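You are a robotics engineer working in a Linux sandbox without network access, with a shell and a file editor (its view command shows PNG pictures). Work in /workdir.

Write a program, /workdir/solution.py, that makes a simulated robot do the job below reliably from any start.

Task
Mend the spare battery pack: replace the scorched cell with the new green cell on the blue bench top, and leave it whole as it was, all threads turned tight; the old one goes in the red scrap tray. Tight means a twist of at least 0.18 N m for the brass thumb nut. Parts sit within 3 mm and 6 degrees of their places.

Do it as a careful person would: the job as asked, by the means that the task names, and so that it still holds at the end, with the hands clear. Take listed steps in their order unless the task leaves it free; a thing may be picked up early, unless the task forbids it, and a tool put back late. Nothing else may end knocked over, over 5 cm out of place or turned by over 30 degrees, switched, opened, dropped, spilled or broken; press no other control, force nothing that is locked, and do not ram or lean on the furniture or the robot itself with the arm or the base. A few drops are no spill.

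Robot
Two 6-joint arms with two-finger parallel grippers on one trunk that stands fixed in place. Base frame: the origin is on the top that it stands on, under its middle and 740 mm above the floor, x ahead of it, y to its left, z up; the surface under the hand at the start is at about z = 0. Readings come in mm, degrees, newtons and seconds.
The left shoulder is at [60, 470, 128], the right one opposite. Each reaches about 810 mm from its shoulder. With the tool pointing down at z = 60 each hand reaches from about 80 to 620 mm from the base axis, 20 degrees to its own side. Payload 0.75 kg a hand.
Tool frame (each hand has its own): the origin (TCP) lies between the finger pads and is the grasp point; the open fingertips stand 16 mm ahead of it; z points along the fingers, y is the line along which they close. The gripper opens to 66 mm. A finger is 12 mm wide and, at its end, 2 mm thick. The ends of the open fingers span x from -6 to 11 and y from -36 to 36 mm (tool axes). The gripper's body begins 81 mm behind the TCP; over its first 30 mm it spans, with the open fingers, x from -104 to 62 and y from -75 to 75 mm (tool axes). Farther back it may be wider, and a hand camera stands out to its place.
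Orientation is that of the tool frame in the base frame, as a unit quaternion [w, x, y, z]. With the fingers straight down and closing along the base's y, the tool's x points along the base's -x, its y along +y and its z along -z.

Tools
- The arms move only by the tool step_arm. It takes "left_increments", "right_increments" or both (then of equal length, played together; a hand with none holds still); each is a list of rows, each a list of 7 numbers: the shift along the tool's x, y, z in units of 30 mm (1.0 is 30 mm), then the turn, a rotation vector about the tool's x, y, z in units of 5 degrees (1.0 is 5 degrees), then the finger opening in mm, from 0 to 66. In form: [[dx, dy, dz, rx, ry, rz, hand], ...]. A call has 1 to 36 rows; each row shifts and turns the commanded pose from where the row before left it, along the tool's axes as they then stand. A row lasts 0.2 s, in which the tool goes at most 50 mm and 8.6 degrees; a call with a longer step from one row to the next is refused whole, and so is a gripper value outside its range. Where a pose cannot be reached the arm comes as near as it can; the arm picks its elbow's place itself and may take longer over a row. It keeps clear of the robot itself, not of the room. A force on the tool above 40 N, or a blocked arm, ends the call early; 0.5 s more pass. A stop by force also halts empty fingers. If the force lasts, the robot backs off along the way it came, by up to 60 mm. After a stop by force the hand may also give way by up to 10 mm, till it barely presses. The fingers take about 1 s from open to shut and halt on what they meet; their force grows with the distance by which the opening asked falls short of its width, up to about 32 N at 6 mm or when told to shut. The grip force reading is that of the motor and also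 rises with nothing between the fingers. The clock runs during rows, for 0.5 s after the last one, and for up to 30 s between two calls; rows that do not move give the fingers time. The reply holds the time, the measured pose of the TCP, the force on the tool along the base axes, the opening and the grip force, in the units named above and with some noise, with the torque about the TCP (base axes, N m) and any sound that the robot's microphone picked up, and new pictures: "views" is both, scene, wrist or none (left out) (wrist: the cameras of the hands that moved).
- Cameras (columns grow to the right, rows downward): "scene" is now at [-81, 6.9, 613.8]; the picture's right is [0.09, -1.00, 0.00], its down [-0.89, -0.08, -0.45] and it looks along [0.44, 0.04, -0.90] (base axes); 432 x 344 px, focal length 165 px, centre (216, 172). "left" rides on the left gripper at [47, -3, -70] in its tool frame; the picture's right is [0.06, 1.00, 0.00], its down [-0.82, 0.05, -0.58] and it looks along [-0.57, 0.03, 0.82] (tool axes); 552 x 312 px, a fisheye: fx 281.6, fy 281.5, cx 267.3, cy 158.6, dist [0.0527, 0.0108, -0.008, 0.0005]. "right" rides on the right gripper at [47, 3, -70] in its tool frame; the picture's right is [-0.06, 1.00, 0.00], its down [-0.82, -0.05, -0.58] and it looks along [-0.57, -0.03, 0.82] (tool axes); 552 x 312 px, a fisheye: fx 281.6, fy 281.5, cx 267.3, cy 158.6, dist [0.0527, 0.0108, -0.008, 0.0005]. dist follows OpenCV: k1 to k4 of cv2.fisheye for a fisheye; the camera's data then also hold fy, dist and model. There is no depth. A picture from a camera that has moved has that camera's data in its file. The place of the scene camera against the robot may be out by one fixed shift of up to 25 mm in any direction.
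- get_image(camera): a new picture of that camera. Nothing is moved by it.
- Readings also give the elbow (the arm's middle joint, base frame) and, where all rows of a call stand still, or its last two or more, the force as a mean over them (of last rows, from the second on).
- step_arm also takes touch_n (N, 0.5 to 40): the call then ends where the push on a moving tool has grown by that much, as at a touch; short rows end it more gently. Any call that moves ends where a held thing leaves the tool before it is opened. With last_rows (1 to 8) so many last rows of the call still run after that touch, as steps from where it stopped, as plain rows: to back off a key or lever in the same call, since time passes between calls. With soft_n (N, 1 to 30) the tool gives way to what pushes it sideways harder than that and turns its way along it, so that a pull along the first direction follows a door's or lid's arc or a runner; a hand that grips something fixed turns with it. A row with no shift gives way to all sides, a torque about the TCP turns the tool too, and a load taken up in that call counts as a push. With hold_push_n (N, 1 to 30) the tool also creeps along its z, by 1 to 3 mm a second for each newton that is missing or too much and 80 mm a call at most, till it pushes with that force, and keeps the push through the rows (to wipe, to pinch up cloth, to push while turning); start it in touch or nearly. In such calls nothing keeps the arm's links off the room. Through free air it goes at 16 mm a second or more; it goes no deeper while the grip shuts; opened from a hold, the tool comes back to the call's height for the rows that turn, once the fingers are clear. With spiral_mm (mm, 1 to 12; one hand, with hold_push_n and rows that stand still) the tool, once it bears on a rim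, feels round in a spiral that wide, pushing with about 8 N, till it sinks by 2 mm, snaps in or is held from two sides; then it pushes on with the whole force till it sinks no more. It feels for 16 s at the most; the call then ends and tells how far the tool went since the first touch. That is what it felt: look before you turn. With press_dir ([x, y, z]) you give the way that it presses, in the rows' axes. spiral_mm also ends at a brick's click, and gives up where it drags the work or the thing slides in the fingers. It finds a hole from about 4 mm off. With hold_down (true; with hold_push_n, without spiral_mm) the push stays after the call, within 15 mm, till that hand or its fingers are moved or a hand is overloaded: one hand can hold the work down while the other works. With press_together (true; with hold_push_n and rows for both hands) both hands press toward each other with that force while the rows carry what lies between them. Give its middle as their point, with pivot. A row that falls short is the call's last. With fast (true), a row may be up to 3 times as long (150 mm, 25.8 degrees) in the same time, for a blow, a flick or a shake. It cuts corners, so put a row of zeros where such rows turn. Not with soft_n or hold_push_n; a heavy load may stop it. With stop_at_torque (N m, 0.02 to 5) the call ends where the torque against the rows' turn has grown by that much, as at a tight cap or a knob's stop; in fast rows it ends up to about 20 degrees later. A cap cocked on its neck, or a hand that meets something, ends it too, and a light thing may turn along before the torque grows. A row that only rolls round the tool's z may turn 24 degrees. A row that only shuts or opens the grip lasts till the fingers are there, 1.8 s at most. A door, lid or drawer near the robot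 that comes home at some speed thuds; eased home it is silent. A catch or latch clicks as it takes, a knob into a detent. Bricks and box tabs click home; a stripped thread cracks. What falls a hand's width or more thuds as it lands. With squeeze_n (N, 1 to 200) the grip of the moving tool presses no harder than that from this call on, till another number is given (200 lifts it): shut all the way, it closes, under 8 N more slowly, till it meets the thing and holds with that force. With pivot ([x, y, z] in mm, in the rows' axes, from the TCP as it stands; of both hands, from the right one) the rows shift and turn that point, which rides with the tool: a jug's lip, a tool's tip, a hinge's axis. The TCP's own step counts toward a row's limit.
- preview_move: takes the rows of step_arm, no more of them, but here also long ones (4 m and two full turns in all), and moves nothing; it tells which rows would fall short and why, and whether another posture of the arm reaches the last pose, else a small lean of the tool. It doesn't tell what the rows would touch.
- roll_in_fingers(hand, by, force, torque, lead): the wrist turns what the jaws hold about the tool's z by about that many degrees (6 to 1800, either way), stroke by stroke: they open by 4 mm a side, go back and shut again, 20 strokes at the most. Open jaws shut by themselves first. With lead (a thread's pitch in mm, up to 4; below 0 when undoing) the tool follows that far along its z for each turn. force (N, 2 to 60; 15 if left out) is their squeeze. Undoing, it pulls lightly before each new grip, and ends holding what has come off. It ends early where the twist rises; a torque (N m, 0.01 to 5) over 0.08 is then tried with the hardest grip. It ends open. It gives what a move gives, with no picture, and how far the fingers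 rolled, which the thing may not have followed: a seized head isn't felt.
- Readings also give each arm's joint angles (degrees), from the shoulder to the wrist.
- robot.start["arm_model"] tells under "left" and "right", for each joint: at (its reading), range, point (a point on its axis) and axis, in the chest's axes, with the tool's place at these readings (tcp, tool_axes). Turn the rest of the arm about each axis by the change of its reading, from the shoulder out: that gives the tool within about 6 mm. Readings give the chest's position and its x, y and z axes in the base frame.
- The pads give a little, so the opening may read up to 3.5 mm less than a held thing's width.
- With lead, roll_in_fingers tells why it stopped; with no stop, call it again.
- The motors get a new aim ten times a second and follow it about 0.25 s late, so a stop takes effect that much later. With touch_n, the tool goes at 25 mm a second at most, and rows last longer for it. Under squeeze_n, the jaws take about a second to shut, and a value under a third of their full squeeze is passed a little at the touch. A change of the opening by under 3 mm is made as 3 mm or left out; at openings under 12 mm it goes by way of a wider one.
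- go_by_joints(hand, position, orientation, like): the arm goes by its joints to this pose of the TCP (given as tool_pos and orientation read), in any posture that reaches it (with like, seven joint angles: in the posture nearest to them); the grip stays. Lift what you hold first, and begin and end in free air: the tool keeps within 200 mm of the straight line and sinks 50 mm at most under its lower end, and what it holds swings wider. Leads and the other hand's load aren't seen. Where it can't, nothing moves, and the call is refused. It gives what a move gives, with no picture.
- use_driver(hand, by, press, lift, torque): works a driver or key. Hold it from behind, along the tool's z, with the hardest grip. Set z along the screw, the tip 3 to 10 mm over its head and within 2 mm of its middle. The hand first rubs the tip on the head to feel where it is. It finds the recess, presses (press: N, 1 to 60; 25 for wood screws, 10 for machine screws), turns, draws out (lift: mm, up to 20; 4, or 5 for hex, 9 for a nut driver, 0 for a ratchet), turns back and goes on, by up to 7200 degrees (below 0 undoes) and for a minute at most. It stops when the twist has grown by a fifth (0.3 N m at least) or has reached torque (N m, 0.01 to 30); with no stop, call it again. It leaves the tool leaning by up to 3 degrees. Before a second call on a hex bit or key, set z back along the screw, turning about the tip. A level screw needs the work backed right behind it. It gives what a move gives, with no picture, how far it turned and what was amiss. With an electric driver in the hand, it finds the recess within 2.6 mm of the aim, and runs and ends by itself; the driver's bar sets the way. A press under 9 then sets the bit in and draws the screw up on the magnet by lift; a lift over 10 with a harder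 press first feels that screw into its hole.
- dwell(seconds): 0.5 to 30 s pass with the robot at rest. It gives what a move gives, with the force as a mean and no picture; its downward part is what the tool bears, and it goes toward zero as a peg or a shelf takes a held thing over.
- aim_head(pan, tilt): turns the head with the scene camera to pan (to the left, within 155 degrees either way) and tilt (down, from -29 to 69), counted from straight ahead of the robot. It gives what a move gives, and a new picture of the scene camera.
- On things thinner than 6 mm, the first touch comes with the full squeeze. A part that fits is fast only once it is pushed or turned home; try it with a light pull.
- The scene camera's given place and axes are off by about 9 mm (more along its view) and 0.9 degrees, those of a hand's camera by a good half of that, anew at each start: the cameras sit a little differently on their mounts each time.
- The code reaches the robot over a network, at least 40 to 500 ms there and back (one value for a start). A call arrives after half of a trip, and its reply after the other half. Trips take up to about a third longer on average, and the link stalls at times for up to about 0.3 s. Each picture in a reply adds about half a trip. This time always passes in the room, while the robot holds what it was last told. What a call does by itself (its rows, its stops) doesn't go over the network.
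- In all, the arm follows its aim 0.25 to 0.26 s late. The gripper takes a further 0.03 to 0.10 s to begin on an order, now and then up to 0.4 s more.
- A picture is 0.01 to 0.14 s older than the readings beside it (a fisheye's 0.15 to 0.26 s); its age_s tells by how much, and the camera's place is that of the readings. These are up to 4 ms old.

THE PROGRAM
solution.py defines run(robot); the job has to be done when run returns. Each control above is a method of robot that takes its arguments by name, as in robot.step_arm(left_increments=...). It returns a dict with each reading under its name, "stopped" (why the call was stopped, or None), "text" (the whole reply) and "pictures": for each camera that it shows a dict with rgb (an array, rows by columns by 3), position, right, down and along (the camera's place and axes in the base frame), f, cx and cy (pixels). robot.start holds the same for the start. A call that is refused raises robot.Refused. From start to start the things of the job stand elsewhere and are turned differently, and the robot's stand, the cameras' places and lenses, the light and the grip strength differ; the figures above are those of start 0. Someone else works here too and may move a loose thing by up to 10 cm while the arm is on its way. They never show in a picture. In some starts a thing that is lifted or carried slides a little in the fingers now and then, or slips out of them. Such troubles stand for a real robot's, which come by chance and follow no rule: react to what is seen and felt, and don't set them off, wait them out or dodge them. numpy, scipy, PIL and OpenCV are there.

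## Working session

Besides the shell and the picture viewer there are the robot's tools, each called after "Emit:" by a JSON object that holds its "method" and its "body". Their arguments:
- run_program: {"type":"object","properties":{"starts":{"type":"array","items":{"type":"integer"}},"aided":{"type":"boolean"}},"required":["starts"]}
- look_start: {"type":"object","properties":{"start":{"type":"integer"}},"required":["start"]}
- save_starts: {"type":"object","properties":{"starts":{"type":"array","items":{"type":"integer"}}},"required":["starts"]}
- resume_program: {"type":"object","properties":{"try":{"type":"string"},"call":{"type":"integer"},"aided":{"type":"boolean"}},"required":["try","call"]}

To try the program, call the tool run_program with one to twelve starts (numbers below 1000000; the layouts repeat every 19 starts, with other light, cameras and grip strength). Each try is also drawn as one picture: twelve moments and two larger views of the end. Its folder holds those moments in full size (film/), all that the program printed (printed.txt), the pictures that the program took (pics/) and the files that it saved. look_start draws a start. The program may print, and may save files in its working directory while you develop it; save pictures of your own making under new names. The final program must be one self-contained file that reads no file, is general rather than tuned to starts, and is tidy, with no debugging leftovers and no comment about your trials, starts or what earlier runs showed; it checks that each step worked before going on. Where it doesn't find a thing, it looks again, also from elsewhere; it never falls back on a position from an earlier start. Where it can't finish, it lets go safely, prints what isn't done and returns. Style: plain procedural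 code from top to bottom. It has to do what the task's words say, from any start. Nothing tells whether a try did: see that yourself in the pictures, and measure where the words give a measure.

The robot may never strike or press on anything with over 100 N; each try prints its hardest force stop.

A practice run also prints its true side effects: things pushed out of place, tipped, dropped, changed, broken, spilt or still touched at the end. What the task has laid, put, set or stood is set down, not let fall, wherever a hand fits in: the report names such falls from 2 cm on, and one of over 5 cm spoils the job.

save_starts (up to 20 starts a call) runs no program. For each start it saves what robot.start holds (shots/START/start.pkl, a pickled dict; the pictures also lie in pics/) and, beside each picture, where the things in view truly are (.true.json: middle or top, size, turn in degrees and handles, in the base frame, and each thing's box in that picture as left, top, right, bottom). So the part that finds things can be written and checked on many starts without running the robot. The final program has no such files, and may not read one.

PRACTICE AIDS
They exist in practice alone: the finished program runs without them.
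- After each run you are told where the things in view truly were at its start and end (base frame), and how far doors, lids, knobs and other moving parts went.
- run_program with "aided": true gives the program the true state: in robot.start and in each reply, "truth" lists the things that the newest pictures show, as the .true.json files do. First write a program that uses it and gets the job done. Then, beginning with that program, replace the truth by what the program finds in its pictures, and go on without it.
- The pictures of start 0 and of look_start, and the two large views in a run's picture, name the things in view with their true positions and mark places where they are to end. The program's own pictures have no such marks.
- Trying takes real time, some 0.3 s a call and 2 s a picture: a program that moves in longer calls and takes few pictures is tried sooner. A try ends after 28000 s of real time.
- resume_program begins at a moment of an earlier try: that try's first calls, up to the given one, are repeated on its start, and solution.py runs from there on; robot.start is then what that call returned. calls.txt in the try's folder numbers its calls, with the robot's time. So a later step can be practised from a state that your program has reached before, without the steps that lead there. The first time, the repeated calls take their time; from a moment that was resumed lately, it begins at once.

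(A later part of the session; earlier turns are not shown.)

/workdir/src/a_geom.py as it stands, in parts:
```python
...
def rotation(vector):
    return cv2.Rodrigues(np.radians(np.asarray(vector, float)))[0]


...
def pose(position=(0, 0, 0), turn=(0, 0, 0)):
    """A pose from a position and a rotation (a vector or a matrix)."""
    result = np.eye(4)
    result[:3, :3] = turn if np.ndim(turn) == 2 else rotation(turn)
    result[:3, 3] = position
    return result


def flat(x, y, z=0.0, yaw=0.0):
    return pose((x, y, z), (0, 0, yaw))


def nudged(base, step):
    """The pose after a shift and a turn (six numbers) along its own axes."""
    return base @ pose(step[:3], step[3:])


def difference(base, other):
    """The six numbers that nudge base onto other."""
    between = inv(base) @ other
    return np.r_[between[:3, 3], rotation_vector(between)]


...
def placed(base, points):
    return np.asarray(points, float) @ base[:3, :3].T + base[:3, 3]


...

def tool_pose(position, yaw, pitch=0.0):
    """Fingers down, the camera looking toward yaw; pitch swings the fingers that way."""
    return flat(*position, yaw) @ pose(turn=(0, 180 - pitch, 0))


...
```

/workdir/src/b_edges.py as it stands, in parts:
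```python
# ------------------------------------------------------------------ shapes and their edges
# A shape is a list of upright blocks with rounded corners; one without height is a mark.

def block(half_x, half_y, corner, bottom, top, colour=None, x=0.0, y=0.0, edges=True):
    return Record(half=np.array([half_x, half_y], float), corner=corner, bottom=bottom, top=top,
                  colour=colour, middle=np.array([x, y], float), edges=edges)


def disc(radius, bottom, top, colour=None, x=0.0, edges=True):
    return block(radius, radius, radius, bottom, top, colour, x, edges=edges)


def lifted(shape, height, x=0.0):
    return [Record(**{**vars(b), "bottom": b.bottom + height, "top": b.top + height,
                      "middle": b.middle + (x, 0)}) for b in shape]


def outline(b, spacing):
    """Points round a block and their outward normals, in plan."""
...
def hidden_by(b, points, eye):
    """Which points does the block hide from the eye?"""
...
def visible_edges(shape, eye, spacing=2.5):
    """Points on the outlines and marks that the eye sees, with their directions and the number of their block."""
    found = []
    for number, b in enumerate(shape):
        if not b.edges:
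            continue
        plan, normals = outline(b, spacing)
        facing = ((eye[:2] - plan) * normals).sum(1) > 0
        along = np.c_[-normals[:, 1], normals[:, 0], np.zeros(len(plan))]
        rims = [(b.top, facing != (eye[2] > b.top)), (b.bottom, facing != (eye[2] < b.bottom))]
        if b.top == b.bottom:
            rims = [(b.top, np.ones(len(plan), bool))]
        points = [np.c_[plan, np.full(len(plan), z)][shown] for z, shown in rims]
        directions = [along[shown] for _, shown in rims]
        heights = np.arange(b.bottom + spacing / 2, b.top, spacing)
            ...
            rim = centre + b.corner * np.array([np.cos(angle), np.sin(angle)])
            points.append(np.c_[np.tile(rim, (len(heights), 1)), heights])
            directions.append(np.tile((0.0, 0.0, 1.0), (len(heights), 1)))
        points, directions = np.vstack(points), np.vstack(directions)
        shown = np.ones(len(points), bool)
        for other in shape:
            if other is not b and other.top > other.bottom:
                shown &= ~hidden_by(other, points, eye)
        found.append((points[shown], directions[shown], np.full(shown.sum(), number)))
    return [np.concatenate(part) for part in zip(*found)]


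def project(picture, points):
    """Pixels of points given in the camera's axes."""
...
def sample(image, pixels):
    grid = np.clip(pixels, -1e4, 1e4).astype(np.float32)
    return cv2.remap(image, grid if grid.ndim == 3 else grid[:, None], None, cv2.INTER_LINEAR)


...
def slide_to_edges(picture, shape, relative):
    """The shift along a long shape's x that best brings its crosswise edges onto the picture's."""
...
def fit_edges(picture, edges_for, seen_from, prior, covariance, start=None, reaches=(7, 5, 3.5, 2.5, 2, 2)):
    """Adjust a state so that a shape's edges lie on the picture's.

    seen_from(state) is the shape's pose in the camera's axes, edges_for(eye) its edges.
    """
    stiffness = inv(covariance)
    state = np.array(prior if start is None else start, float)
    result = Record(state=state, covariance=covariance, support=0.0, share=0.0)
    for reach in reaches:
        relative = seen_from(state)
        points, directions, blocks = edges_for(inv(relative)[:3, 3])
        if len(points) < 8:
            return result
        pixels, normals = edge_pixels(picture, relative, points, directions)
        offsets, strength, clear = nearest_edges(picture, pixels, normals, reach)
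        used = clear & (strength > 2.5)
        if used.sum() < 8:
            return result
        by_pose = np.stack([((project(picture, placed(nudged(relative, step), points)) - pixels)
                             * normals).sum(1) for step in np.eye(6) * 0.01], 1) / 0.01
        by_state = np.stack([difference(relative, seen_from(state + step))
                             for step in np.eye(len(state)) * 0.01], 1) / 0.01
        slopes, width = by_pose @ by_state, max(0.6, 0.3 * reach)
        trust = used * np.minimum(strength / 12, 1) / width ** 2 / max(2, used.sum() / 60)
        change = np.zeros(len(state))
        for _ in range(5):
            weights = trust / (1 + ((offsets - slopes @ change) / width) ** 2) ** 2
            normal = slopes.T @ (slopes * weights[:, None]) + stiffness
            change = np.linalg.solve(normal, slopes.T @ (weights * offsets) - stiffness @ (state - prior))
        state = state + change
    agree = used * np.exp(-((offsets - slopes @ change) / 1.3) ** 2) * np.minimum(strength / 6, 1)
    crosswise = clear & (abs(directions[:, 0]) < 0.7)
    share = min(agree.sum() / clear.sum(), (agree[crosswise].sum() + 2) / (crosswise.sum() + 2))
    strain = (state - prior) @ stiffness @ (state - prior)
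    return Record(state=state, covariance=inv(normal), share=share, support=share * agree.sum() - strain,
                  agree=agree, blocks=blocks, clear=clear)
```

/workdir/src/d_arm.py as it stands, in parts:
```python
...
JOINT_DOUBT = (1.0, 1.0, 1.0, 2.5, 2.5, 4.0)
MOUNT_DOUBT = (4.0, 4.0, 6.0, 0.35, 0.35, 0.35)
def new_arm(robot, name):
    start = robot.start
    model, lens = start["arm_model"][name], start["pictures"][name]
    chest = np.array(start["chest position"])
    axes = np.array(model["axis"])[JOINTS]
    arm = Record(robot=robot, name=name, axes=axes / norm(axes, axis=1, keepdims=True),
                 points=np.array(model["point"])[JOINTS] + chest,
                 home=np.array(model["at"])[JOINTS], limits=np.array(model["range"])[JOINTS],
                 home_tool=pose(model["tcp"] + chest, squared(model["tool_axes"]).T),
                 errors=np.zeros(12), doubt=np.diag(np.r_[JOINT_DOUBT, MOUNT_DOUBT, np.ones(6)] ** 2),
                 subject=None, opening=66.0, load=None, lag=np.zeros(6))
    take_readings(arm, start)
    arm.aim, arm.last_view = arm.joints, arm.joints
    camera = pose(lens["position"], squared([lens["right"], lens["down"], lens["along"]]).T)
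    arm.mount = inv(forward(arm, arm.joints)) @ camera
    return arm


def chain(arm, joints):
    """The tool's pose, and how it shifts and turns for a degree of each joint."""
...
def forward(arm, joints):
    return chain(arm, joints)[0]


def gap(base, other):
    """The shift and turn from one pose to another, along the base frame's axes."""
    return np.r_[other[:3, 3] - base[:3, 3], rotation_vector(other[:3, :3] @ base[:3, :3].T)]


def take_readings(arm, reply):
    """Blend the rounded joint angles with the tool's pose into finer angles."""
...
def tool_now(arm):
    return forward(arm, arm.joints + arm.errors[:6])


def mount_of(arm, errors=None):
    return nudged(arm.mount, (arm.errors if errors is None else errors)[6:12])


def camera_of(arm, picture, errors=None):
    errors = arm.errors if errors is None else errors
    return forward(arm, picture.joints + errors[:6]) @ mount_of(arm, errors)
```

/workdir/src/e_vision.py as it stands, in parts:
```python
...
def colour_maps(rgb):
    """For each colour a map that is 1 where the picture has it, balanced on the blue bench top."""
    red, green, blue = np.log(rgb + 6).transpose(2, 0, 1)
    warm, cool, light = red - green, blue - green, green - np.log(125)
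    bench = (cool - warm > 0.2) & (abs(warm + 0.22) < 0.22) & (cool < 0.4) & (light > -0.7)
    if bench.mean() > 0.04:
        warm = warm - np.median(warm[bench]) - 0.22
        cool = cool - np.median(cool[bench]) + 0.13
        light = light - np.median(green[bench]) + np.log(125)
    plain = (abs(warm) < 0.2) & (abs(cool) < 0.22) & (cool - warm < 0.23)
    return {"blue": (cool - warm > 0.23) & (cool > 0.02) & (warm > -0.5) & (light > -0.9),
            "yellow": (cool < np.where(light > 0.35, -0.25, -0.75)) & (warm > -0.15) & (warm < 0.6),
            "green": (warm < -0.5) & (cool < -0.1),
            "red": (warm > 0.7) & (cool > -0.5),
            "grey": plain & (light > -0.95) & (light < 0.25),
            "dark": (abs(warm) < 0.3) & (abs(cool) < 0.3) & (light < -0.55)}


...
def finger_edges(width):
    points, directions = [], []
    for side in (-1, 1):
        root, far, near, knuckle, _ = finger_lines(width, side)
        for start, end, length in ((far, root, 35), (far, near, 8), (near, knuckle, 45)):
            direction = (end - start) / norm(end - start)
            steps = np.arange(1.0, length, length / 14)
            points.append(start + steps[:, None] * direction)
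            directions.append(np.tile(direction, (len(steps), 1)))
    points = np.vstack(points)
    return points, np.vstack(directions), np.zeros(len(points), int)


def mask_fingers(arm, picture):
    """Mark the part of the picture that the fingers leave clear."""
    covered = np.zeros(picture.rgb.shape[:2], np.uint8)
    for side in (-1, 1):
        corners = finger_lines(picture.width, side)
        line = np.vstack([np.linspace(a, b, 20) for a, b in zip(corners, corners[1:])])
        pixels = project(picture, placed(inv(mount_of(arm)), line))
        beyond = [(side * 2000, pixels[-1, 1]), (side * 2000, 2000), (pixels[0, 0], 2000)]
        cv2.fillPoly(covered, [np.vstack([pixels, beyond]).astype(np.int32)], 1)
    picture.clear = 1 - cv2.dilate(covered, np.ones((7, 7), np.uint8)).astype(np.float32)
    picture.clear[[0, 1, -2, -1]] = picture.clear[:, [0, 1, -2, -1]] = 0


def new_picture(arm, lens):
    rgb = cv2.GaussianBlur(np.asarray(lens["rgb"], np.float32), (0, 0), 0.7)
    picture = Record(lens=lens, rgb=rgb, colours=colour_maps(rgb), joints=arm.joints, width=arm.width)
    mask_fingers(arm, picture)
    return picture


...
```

```bash
cd /workdir; python3 - <<'E'
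p='src/b_edges.py'; s=open(p).read()
s=s.replace('''def block(half_x, half_y, corner, bottom, top, colour=None, x=0.0, y=0.0, edges=True):
    return Record(half=np.array([half_x, half_y], float), corner=corner, bottom=bottom, top=top,
                  colour=colour, middle=np.array([x, y], float), edges=edges)


def disc(radius, bottom, top, colour=None, x=0.0, edges=True):
    return block(radius, radius, radius, bottom, top, colour, x, edges=edges)


def lifted(shape, height, x=0.0):
    return [Record(**{**vars(b), "bottom": b.bottom + height, "top": b.top + height,
                      "middle": b.middle + (x, 0)}) for b in shape]
''','''def block(half_x, half_y, corner, bottom, top, colour=None, x=0.0, weight=1.0):
    return Record(half=np.array([half_x, half_y], float), corner=corner, bottom=bottom, top=top,
                  colour=colour, middle=np.array([x, 0.0]), weight=weight)


def disc(radius, bottom, top, colour=None, x=0.0, weight=1.0):
    return block(radius, radius, radius, bottom, top, colour, x, weight)


def lifted(shape, height, x=0.0, weight=1.0):
    return [Record(**{**vars(b), "bottom": b.bottom + height, "top": b.top + height,
                      "middle": b.middle + (x, 0), "weight": b.weight * weight}) for b in shape]
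''')
s=s.replace("# A shape is a list of upright blocks with rounded corners; one without height is a mark.","# A shape is a list of upright blocks with rounded corners; one without height is a mark.\n# A block's weight tells how much its edges count in a fit.")
s=s.replace('''    for number, b in enumerate(shape):
        if not b.edges:
            continue
        plan, normals = outline(b, spacing)''','''    for b in shape:
        if not b.weight:
            continue
        plan, normals = outline(b, spacing)''')
s=s.replace("np.full(shown.sum(), number)","np.full(shown.sum(), b.weight)").replace("with their directions and the number of their block.","with their directions and weights.")
s=s.replace("points, directions, blocks = edges_for","points, directions, worth = edges_for")
s=s.replace("trust = used * np.minimum(strength / 12, 1) / width ** 2 / max(2, used.sum() / 60)","trust = used * worth * np.minimum(strength / 12, 1) / width ** 2 / max(2, worth[used].sum() / 60)")
s=s.replace('''support=share * agree.sum() - strain,
                  agree=agree, blocks=blocks, clear=clear)''','''support=share * agree.sum() - strain)''')
open(p,'w').write(s)
p='src/e_vision.py'; s=open(p).read()
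s=s.replace("np.zeros(len(points), int)","np.ones(len(points))")
s=s.replace('''            "grey": plain''','''            "brown": (warm > 0.12) & (light < -0.45),
            "grey": plain''')
s=s.replace('''            mask_fingers(arm, picture)
    return fit
''','''            mask_fingers(arm, picture)
    return fit.share > 0.5
''')
open(p,'w').write(s)
p='src/d_arm.py'; s=open(p).read()
s=s.replace('''                 errors=np.zeros(12), doubt=np.diag(np.r_[JOINT_DOUBT, MOUNT_DOUBT, np.ones(6)] ** 2),
                 subject=None, opening=66.0, load=None, lag=np.zeros(6))
''','''                 errors=np.zeros(12), doubt=np.diag(np.r_[JOINT_DOUBT, MOUNT_DOUBT, np.ones(6)] ** 2),
                 tracking=False, opening=66.0, load=None, hold=None)
    arm.shoulder = arm.points[1]
''')
s+='''

def joints_for(arm, goal):
    """The joint readings at which the tool truly has this pose, with the elbow up; None out of reach."""
    joints = np.array([bearing(arm, goal[:3, 3]) * arm.axes[0, 2], 0, 80, 0, 95, 0.0])
    turn = forward(arm, joints)[:3, :3].T @ goal[:3, :3]
    joints[5] = -np.degrees(np.arctan2(turn[1, 0] - turn[0, 1], turn[0, 0] + turn[1, 1]))
    weights = np.repeat([1.0, 3.0], 3)
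    for _ in range(40):
        tool, slopes = chain(arm, joints)
        miss, slopes = gap(tool, goal) * weights, slopes * weights[:, None]
        if norm(miss) < 0.01:
            return wrapped(joints - arm.errors[:6])
        step = np.linalg.solve(slopes.T @ slopes + 0.003 * np.eye(6), slopes.T @ miss)
        joints = joints + step * min(1, 20 / abs(step).max())
    return None


def bearing(arm, point):
    return np.degrees(np.arctan2(point[1] - arm.shoulder[1], point[0] - arm.shoulder[0]))


def radius_of(arm, point):
    return norm(np.asarray(point)[..., :2] - arm.shoulder[:2], axis=-1)


def strain_of(arm, goal):
    """0 for a comfortable pose, more for one near full stretch or a joint's end."""
    joints = joints_for(arm, goal)
    if joints is None:
        return 1000.0
    stretch = norm(placed(goal, (0, 0, -200)) - arm.shoulder)
    beyond = np.maximum(arm.limits[:, 0] + 8 - joints, joints - arm.limits[:, 1] + 8)
    return max(stretch - 565, 0) + 10 * np.maximum(beyond, 0).sum()
'''
open(p,'w').write(s)
p='src/a_geom.py'; s=open(p).read()
s=s.replace('''def tool_pose(''','''def wrapped(angle):
    return (angle + 180) % 360 - 180


def tool_pose(''')
open(p,'w').write(s)
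E
cat > src/c_parts.py <<'E'

# ------------------------------------------------------------------ the things of the job
# Each shape has its origin under its middle and its x along its length.

STUD_X, STUD_TOP, CUP_TOP = (-92.0, 92.0), 126.0, 28.0
SLOT_X = (-60.0, -20.0, 20.0, 60.0)
SEAT = {"cell": 14.0, "spacer": 76.0, "board": 84.7, "hood": 14.0, "nut": 116.0}
CELL_LENGTH, CRADLE_HEIGHT, TRAY_FLOOR = 70.0, 22.0, 4.0
NUT_REST, NUT_TURNS = 122.0, 6.1

NUT = [disc(13.1, 1.5, 15), disc(12.5, 15.5, 15.5, "yellow", weight=0), disc(3.15, 16, 16, weight=2)]
HOOD = [block(110.6, 27.5, 4.4, 0.4, 102, "grey"), *(disc(3.7, 102, 102, x=x) for x in STUD_X)]
BOARD = [block(102.8, 18.9, 3.4, 5.3, 6.4, "green"), block(15.5, 12, 0.5, 6.4, 22.5, weight=0.4),
         *(disc(3.6, 6.4, 6.4, x=x) for x in STUD_X)]
SPACER = [block(105, 22, 4.6, 0.2, 13.4, "yellow"), *(disc(9.3, 13.4, 13.4, x=x) for x in SLOT_X),
          *(disc(3.5, 13.4, 13.4, x=x) for x in STUD_X)]
NEW_CELL = [disc(16, 0.6, 55, "green"), disc(16, 55, 69.4, "red"), disc(13, 0, 0.6), disc(7, 69.4, 70.2)]
OLD_CELL = [disc(16, 0.6, 69.4, "brown")]
TRAY = [block(65, 55, 10, 1, 32, "red")]
BASE = [block(119.9, 45.8, 3.6, 3.3, 12, "dark"), *(disc(2.65, 14, STUD_TOP, x=x) for x in STUD_X),
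        *(disc(18.7, 14, CUP_TOP, x=x, weight=0) for x in SLOT_X)]
E
cat > src/f_find.py <<'E'

# ------------------------------------------------------------------ finding things

def new_thing(name, shape, turns, place=None):
    """turns: through how many degrees about the upright the thing has to be sought."""
    return Record(name=name, shape=shape, turns=turns, pose=place, doubt=np.array([8, 8, 1.5, 0.6, 0.6, 4]))


def colour_probes(shape):
    """Points that should and should not show a colour: (colour, points, weight) for each group."""
    groups = []
    for b in shape:
        if b.colour is None:
            continue
        plan, normals = outline(b, b.half.sum() / 7)
        inside = np.vstack([plan - 3 * normals, (plan[::2] - b.middle) * (0.8, 0.4) + b.middle])
        inset = min(3, (b.top - b.bottom) / 4)
        for z in (b.bottom + inset, b.top - inset):
            for ring, weight in ((inside, 1.0), (plan + 5 * normals, -0.5)):
                groups.append((b.colour, np.c_[ring, np.full(len(ring), z)], weight / len(ring)))
    return groups


def telling(shape, colour, points, weight, eye):
    """Which probes tell something from this eye: inner ones not hidden, outer ones off the outline."""
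    shown = np.ones(len(points), bool)
    for b in shape:
        if b.top > b.bottom and (b.colour == colour) == (weight < 0):
            shown &= ~hidden_by(b, points if weight > 0 else 3 * points - 2 * eye, eye)
    return points[shown]


def colour_votes(picture, colour, pixels):
    """1 where the colour shows, -1 where it does not and 0 where nothing can be seen."""
    return sample((2 * picture.colours[colour].astype(np.float32) - 1) * picture.clear, pixels)


def colour_match(picture, shape, relative):
    """How well the colours agree with a shape at a pose in the camera's axes, from -1 to 1."""
    agreed, seen = 0.0, 1e-6
    for colour, points, weight in colour_probes(shape):
        points = telling(shape, colour, points, weight, inv(relative)[:3, 3])
        if len(points):
            pixels = project(picture, placed(relative, points))
            agreed += weight * colour_votes(picture, colour, pixels).sum()
            seen += abs(weight) * sample(picture.clear, pixels).sum()
    return agreed / seen


def search(picture, camera, thing, around, span, count=3):
    """The likeliest poses of a thing by its colours, shifted by up to span and turned from a pose."""
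    cell = 2.0 if span < 130 else 4.0
    reach, size = int(140 / cell), 2 * int(span / cell) + 1
    steps = (np.arange(size + 2 * reach) - reach - size // 2) * cell
    yaws = np.arange(0, max(thing.turns, 1), 4.0) - thing.turns // 8 * 4
    scores, total, layers = np.zeros((len(yaws), size, size), np.float32), 1e-6, {}
    origin, attitude = flat(*around[:3, 3]), pose(turn=around[:3, :3])
    for colour, points, weight in colour_probes(thing.shape):
        if weight > 0:
            points = telling(thing.shape, colour, points, weight, 1e5 * around[2, :3])
        points = placed(attitude, points)
        total += abs(weight) * len(points)
        turned = np.rint([placed(flat(0, 0, 0, yaw), points)[:, :2] / cell for yaw in yaws]).astype(int) + reach
        for k, height in enumerate(np.rint(points[:, 2] / 3) * 3):
            if (colour, height) not in layers:
                plane = np.stack(np.broadcast_arrays(steps[:, None], steps, height), -1)
                layers[colour, height] = colour_votes(
                    picture, colour, project(picture, placed(inv(camera) @ origin, plane)))
            layer = layers[colour, height] * np.float32(weight)
            for score, (i, j) in zip(scores, turned[:, k]):
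                score += layer[i:i + size, j:j + size]
    steps = steps[reach:reach + size]
    best = scores.max(0) / total - 0.1 * np.hypot(steps[:, None], steps) / span
    poses = []
    while len(poses) < count and best.max() > 0.05:
        i, j = np.unravel_index(best.argmax(), best.shape)
        poses.append(origin @ flat(steps[i], steps[j], 0, yaws[scores[:, i, j].argmax()]) @ attitude)
        best[np.hypot(steps[:, None] - steps[i], steps - steps[j]) < 14] = -1
    return poses


def rated(picture, shape, fit, relative):
    fit.relative, fit.colour = relative, colour_match(picture, shape, relative)
    fit.good = fit.share > 0.5 and fit.colour > 0.4 and fit.support > 8
    fit.merit = fit.support * max(fit.colour, 0)
    return fit


def fit_thing(arm, picture, thing, place, tracked=False):
    """Fit a thing's pose, and with it the arm's errors, to a picture."""
    doubt = arm.doubt.copy()
    if not tracked:
        upright = np.kron(np.eye(2), place[:3, :3])
        doubt[12:], doubt[:, 12:] = 0, 0
        doubt[12:, 12:] = upright.T @ np.diag(thing.doubt ** 2) @ upright
    moved = norm((picture.joints - arm.last_view)[:5])
    doubt += np.diag(np.r_[np.full(6, 0.0004 + 0.00001 * moved ** 2), np.zeros(6), 0.04, 0.04, 0, 0, 0, 0.01])

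    def seen_from(state):
        return inv(camera_of(arm, picture, state)) @ nudged(place, state[12:])

    fit = fit_edges(picture, lambda eye: visible_edges(thing.shape, eye), seen_from,
                    np.r_[arm.errors, np.zeros(6)], doubt)
    fit.pose, fit.tracked = nudged(place, fit.state[12:]), tracked
    return rated(picture, thing.shape, fit, seen_from(fit.state))


def locate(arm, picture, thing, span=110, around=None):
    """Update a thing's pose from a picture, if it shows there. Views of the pack also calibrate the arm."""
    is_pack = thing.name == "pack"
    starts = search(picture, camera_of(arm, picture), thing, thing.pose if around is None else around, span)
    fits = [fit_thing(arm, picture, thing, place) for place in starts]
    if fits and thing.shape[0].half[0] > 80:
        first = max(fits, key=lambda f: f.merit)
        shift = slide_to_edges(picture, thing.shape, first.relative)
        fits.append(fit_thing(arm, picture, thing, first.pose @ flat(shift, 0)))
    if thing.pose is not None:
        fits.append(fit_thing(arm, picture, thing, thing.pose, is_pack and arm.tracking))
        fits[-1].merit *= 1.15
    fit = max((f for f in fits if f.good), key=lambda f: f.merit, default=None)
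    log_fits(arm, picture, thing, fits, fit)  #DEV
    if fit and is_pack:
        arm.errors, arm.doubt, arm.last_view, arm.tracking = fit.state[:12], fit.covariance, picture.joints, True
    if fit:
        thing.pose = camera_of(arm, picture) @ fit.relative
    return fit


def locate_load(arm, picture):
    """Update how the held thing sits in the fingers; False if it does not show there."""
    shape, camera = arm.load.shape, inv(mount_of(arm))

    def attempt(hold, doubt):
        def seen_from(state):
            return camera @ pose(state[:3], state[3:]) @ hold

        fit = fit_edges(picture, lambda eye: visible_edges(shape, eye, 1.5), seen_from,
                        np.zeros(6), np.diag(doubt) ** 2)
        return rated(picture, shape, fit, seen_from(fit.state))

    fits = [attempt(arm.hold, (0.7, 0.7, 0.7, 0.7, 0.7, 1.0))]
    fits[0].merit *= 1.15
    if fits[0].share < 0.75 or norm(fits[0].state) > 1.5:
        fits += [attempt(pose((x, 0, z), (0, pitch, 0)) @ arm.hold, (2, 1, 2, 1, 3, 1))
                 for x in (0, -4, 4) for z in (0, 5, 10) for pitch in (0, -6, 6)]
    fit = max((f for f in fits if f.good), key=lambda f: f.merit, default=None)
    log_hold(arm, picture, fits, fit)  #DEV
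    if fit:
        arm.hold = inv(camera) @ fit.relative
    return fit is not None


def mask_load(arm, picture):
    covered = np.zeros(picture.clear.shape, np.uint8)
    relative = inv(mount_of(arm)) @ arm.hold
    for b in arm.load.shape:
        plan, _ = outline(b, 8)
        for z in np.linspace(b.bottom, b.top, int((b.top - b.bottom) / 6) + 2):
            pixels = project(picture, placed(relative, np.c_[plan, np.full(len(plan), z)]))
            cv2.fillPoly(covered, [np.clip(pixels, -3000, 3000).astype(np.int32)], 1)
    picture.clear = picture.clear * (1 - cv2.dilate(covered, np.ones((9, 9), np.uint8)))
E
cat > src/g_motion.py <<'E'

# ------------------------------------------------------------------ moving

class Trouble(Exception):
    """A step could not be done."""


def play(arm, rows, **options):
    reply = arm.robot.step_arm(**{arm.name + "_increments": [[float(v) for v in row] for row in rows]},
                               **options)
    take_readings(arm, reply)
    if arm.stopped:
        arm.aim = arm.joints
    log_call(arm, reply)  #DEV
    return reply


def still(arm, count=1):
    return [[0, 0, 0, 0, 0, 0, arm.opening]] * count


def set_opening(arm, opening, **options):
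    if opening != arm.opening or options:
        arm.opening = opening
        play(arm, still(arm), **options)


def look(arm):
    return new_picture(arm, play(arm, still(arm), views="wrist")["pictures"][arm.name])


def reach_for(arm, goal):
    joints = joints_for(arm, goal)
    if joints is None:
        raise Trouble(f"the {arm.name} arm cannot reach {np.round(goal[:3, 3])}")
    return joints


def path_poses(arm, start, end, count):
    """Poses on a line between two postures, bent round the trunk and the shoulder, rolling evenly."""
    first, last = forward(arm, start)[:3, 3], forward(arm, end)[:3, 3]
    poses = []
    for part in np.linspace(0, 1, count + 1):
        point = first + part * (last - first)
        for centre, room in ((np.zeros(2), 165), (arm.shoulder[:2], 240)):
            room = min(room, norm(first[:2] - centre), norm(last[:2] - centre))
            point[:2] = centre + (point[:2] - centre) * max(1, room / norm(point[:2] - centre))
        between = forward(arm, start + part * (end - start))
        swing = rotation((0, 0, bearing(arm, point) - bearing(arm, between[:3, 3])))
        poses.append(pose(point, swing @ between[:3, :3]))
    return poses


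def drive(arm, aim, pace=30.0):
    """Move the commanded pose to that of these joint angles, by pace mm a row at most."""
    count, steps = 1, None
    while steps is None or norm(steps[:, :3], axis=1).max() > pace or norm(steps[:, 3:], axis=1).max() > 8:
        poses = path_poses(arm, arm.aim, aim, count)
        steps = np.array([difference(a, b) for a, b in zip(poses, poses[1:])])
        count += 1 + count // 8
    rows = [[*step[:3] / 30, *step[3:] / 5, arm.opening] for step in steps]
    arm.aim = aim
    for first in range(0, len(rows), 36):
        play(arm, rows[first:first + 36])
        if arm.stopped:
            return False
    return True


def travel(arm, goal, pace=30.0):
    aim = reach_for(arm, goal)
    if not (drive(arm, aim, pace) or arm.load is not None and drive(arm, aim, pace)):
        raise Trouble(f"the {arm.name} arm was stopped on its way: {arm.stopped}")


def shift(arm, offset, pace=15.0):
    """Shift the tool from where it is, with the aim kept as far from it as it now is."""
    lag = arm.aim - arm.joints
    drive(arm, reach_for(arm, flat(*offset) @ tool_now(arm)) + lag, pace)


def rise(arm, height):
    if height > tool_now(arm)[2, 3] + 3:
        shift(arm, (0, 0, height - tool_now(arm)[2, 3]), 20.0)


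def hop(arm, aim):
    """A short move by the joints, which repeats more exactly than rows do."""
    goal = forward(arm, aim)
    x, y, z, w = Rotation.from_matrix(goal[:3, :3]).as_quat().tolist()
    try:
        reply = arm.robot.go_by_joints(hand=arm.name, position=goal[:3, 3].tolist(), orientation=[w, x, y, z],
                                       like=np.insert(aim, 2, 0).tolist())
    except arm.robot.Refused as refusal:
        print('REFUSED', refusal)  #DEV
        drive(arm, aim, 5.0)
        return
    take_readings(arm, reply)
    arm.aim = arm.joints if arm.stopped else aim
    log_call(arm, reply)  #DEV


def miss_of(arm, goal, points):
    """How far the farthest of some points that ride with the tool is from its place, across the upright."""
    offsets = placed(tool_now(arm), points) - placed(goal, points)
    return max(norm(offsets[:, :2], axis=1).max(), abs(offsets[:, 2]).max() / 2)


def settle(arm, goal, tolerance, points=((0, 0, 0),), back=(0, 0, 8)):
    """Bring the tool onto a pose in spite of sag and friction: each try comes from the same side."""
    wanted = reach_for(arm, goal)
    retreat = reach_for(arm, flat(*back) @ goal) - wanted
    retreat += np.where(abs(retreat) < 0.4, (0.6, 0, 0, 0.6, 0, 0.6), 0)
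    if abs(wanted - arm.joints).max() > 8:
        drive(arm, wanted + retreat + arm.aim - arm.joints)
    lag = arm.aim - arm.joints
    for attempt in range(5):
        hop(arm, wanted + lag + retreat)
        hop(arm, wanted + lag)
        if miss_of(arm, goal, points) < tolerance * (1 + 0.25 * attempt):
            break
        lag = lag + np.clip(wanted - arm.joints, -3, 3)
    log_settle(arm, goal, points, attempt)  #DEV


def glide(arm, goal, step=18.0):
    """Go on from a settled pose in short hops; returns how far the tool stays short of the goal."""
    start = goal.copy()
    start[:3, 3] = tool_now(arm)[:3, 3]
    way = goal[:3, 3] - start[:3, 3]
    direction, count = way / (norm(way) + 1e-9), int(norm(way) / step) + 1
    lag = arm.aim - arm.joints
    for left in np.linspace(1, 0, count + 1)[1:]:
        waypoint = flat(*(-left * way)) @ goal
        wanted = reach_for(arm, waypoint)
        hop(arm, wanted + lag)
        if gap(tool_now(arm), waypoint)[:3] @ direction > 3.5 or arm.stopped:
            break
        lag = lag + 0.6 * (wanted - arm.joints)
    log_settle(arm, goal, ((0, 0, 0),), 'glide')  #DEV
    return gap(tool_now(arm), goal)[:3] @ direction


def roll_rows(arm, angle):
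    count = int(abs(angle) / 23.5) + 1
    return [[0, 0, 0, 0, 0, angle / count / 5, arm.opening]] * count
E
```

```text
(no output)
```

```bash
cd /workdir; for r in 011 012 013 014; do echo == $r; grep -v "^left\|^right\|^chest" runs/${r}_start0/printed.txt | cut -c1-170 | tail -9; done
```

```text
== 011
    [0.2, 0.3, 0.2]
[]
(0, 0, 0)
    [9.7, 4.2, 3.1, 3.6, 1.3, 1.8, 2.4, 1.2, 1.2, 1.8]
    [ -0.21   1.23 143.53   0.12  -0.78   0.11]
    [ -0.12   1.46 143.24   0.17  -0.81   0.05]
    [ -0.33   1.58 139.52  -0.05  -0.34   0.08]
    [0.3, 2.0, -0.6]
[]
== 012
creep 5 [-0.19 -0.14  0.06  0.10  0.25 -0.04]
creep 5 [-0.18 -0.13  0.07  0.11  0.25 -0.26]
creep 5 [-0.18 -0.13  0.05  0.11  0.24 -0.18]
creep 5 [-0.18 -0.13  0.05  0.11  0.24 -0.10]
creep 5 [-0.17 -0.13  0.05  0.09  0.21 -0.02]
creep 5 [-0.17 -0.14  0.04  0.09  0.22  0.06]
creep 5 [-0.17 -0.14  0.04  0.09  0.22  0.14]
creep 5 [-0.16 -0.14  0.02  0.09  0.21 -0.09]
creep 5 [-0.17 -0.12 -0.02  0.09  0.24 -0.01]
== 013
yaw [ 0.00  0.00  0.00  0.00  0.00 -0.00] [ 0.35 -1.15 -2.08  0.14  0.16  0.05] [ 74.78  14.76  76.24   0.10  89.22 -21.22] [0.2, -1.8, 1.1]
yaw [ 0.00  0.00  0.00  0.00  0.00 -0.10] [ 0.55 -1.66 -2.31  0.03  0.13  0.05] [ 74.77  14.79  76.25   0.09  89.06 -21.23] [0.7, -1.7, 1.2]
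yaw [ 0.00  0.00  0.00  0.00  0.00 -0.20] [ 0.56 -1.70 -2.33 -0.01  0.12  0.05] [ 74.77  14.77  76.28   0.09  89.01 -21.23] [-1.0, 1.0, -0.2]
yaw [ 0.00  0.00  0.00  0.00  0.00 -0.30] [ 0.56 -1.78 -2.33 -0.02  0.12  0.05] [ 74.77  14.78  76.27   0.09  89.00 -21.22] [-0.2, -3.4, 1.9]
yaw [ 0.00  0.00  0.00  0.00  0.00 -0.40] [ 1.08 -0.90 -2.23  0.22 -0.05 -0.15] [ 74.78  14.76  76.27  -0.13  89.20 -21.41] [-0.3, 3.0, -1.3]
yaw [ 0.00  0.00  0.00  0.00  0.00 -0.50] [ 1.19 -1.04 -2.10  0.19 -0.03 -0.20] [ 74.76  14.78  76.22  -0.10  89.21 -21.48] [-0.7, 3.4, -2.1]
yaw [ 0.00  0.00  0.00  0.00  0.00 -0.60] [ 1.19 -1.04 -2.01  0.18 -0.03 -0.20] [ 74.76  14.77  76.21  -0.10  89.22 -21.48] [0.0, -0.1, 0.0]
yaw [ 0.00  0.00  0.00  0.00  0.00 -0.70] [ 1.19 -1.04 -2.01  0.18 -0.03 -0.20] [ 74.76  14.77  76.21  -0.10  89.22 -21.48] [0.3, 1.0, -0.8]
yaw [ 0.00  0.00  0.00  0.00  0.00 -0.80] [ 0.98 -1.13 -1.92  0.16 -0.04 -0.27] [ 74.79  14.77  76.20  -0.10  89.22 -21.53] [-0.2, 1.8, -0.7]
== 014
(0, 0, -1) 14 [  0.9   0.9 135.2   0.0  -0.5  -1.0] [  0.3   0.7 133.1   0.0  -0.4  -1.1] [  0.2   0.6 130.5   0.1  -0.5  -1.1] [ -0.2   0.7 127.6   0.1  -0.5  -1.1] [0.3
(0, 0, 0) 17 [  0.1   0.5 135.3   0.0  -0.8   0.2] [  0.7   0.3 133.5   0.0  -1.0   0.1] [  0.9   0.6 130.8   0.0  -1.1  -0.1] [  0.8   0.7 130.8   0.1  -1.3  -0.1] [-1.0
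(3, 0, 0) 12 [  2.0   0.1 134.7  -0.2   0.3  -0.0] [  4.2   1.7 133.8   0.0  -0.3  -0.1] [  4.1   2.1 131.4   0.0  -0.3  -0.1] [  4.1   2.1 131.3   0.2  -0.7  -0.0] [-0.5
(-3, 0, 0) 16 [ -2.7   1.1 135.5   0.8  -0.7   0.2] [ -2.2   1.3 133.0   0.9  -0.9   0.2] [ -1.7   1.5 131.3   0.8  -1.0   0.1] [ -1.3   1.1 125.8   0.8  -1.0  -0.3] [0.1
(0, 3, 0) 17 [  0.5   2.9 134.7  -0.3  -0.9   0.2] [ -0.1   2.9 132.0  -0.4  -0.8  -0.1] [  0.0   3.1 131.3  -0.2  -1.2  -0.1] [  0.0   3.1 131.2  -0.1  -1.5  -0.2] [-0.1
(0, -3, 0) 13 [  0.2  -2.0 135.5   0.2   0.1   0.0] [ -0.2  -1.9 132.1   0.2   0.0   0.1] [ -0.4  -1.6 128.1   0.3  -0.1   0.2] [ -0.1  -1.5 124.6   0.3  -0.1   0.1] [0.7
(0, 0, 2) 15 [  0.2   0.8 135.7   0.4  -0.5   2.1] [  0.3   0.8 133.1   0.5  -0.6   2.1] [  1.2   1.0 130.9   0.5  -1.1   2.1] [  1.1   1.1 130.6   0.6  -1.2   2.1] [0.2,
(0, 0, -2) 13 [ -0.0   0.4 135.6  -0.1  -0.5  -1.9] [ -1.1   1.0 130.2   0.1  -0.4  -1.5] [ -1.3   1.1 127.3   0.2  -0.6  -1.4] [ -0.8   1.4 125.8   0.4  -0.8  -1.6] [0.2
(0, 0, 0) 13 [ -0.4   0.3 134.9  -0.2  -0.4  -0.1] [ -0.6   0.0 131.6  -0.1  -0.5  -0.1] [ -0.0   0.3 130.8  -0.1  -0.7  -0.0] [  0.2   0.4 126.3   0.0  -0.8  -0.0] [-0.2
```

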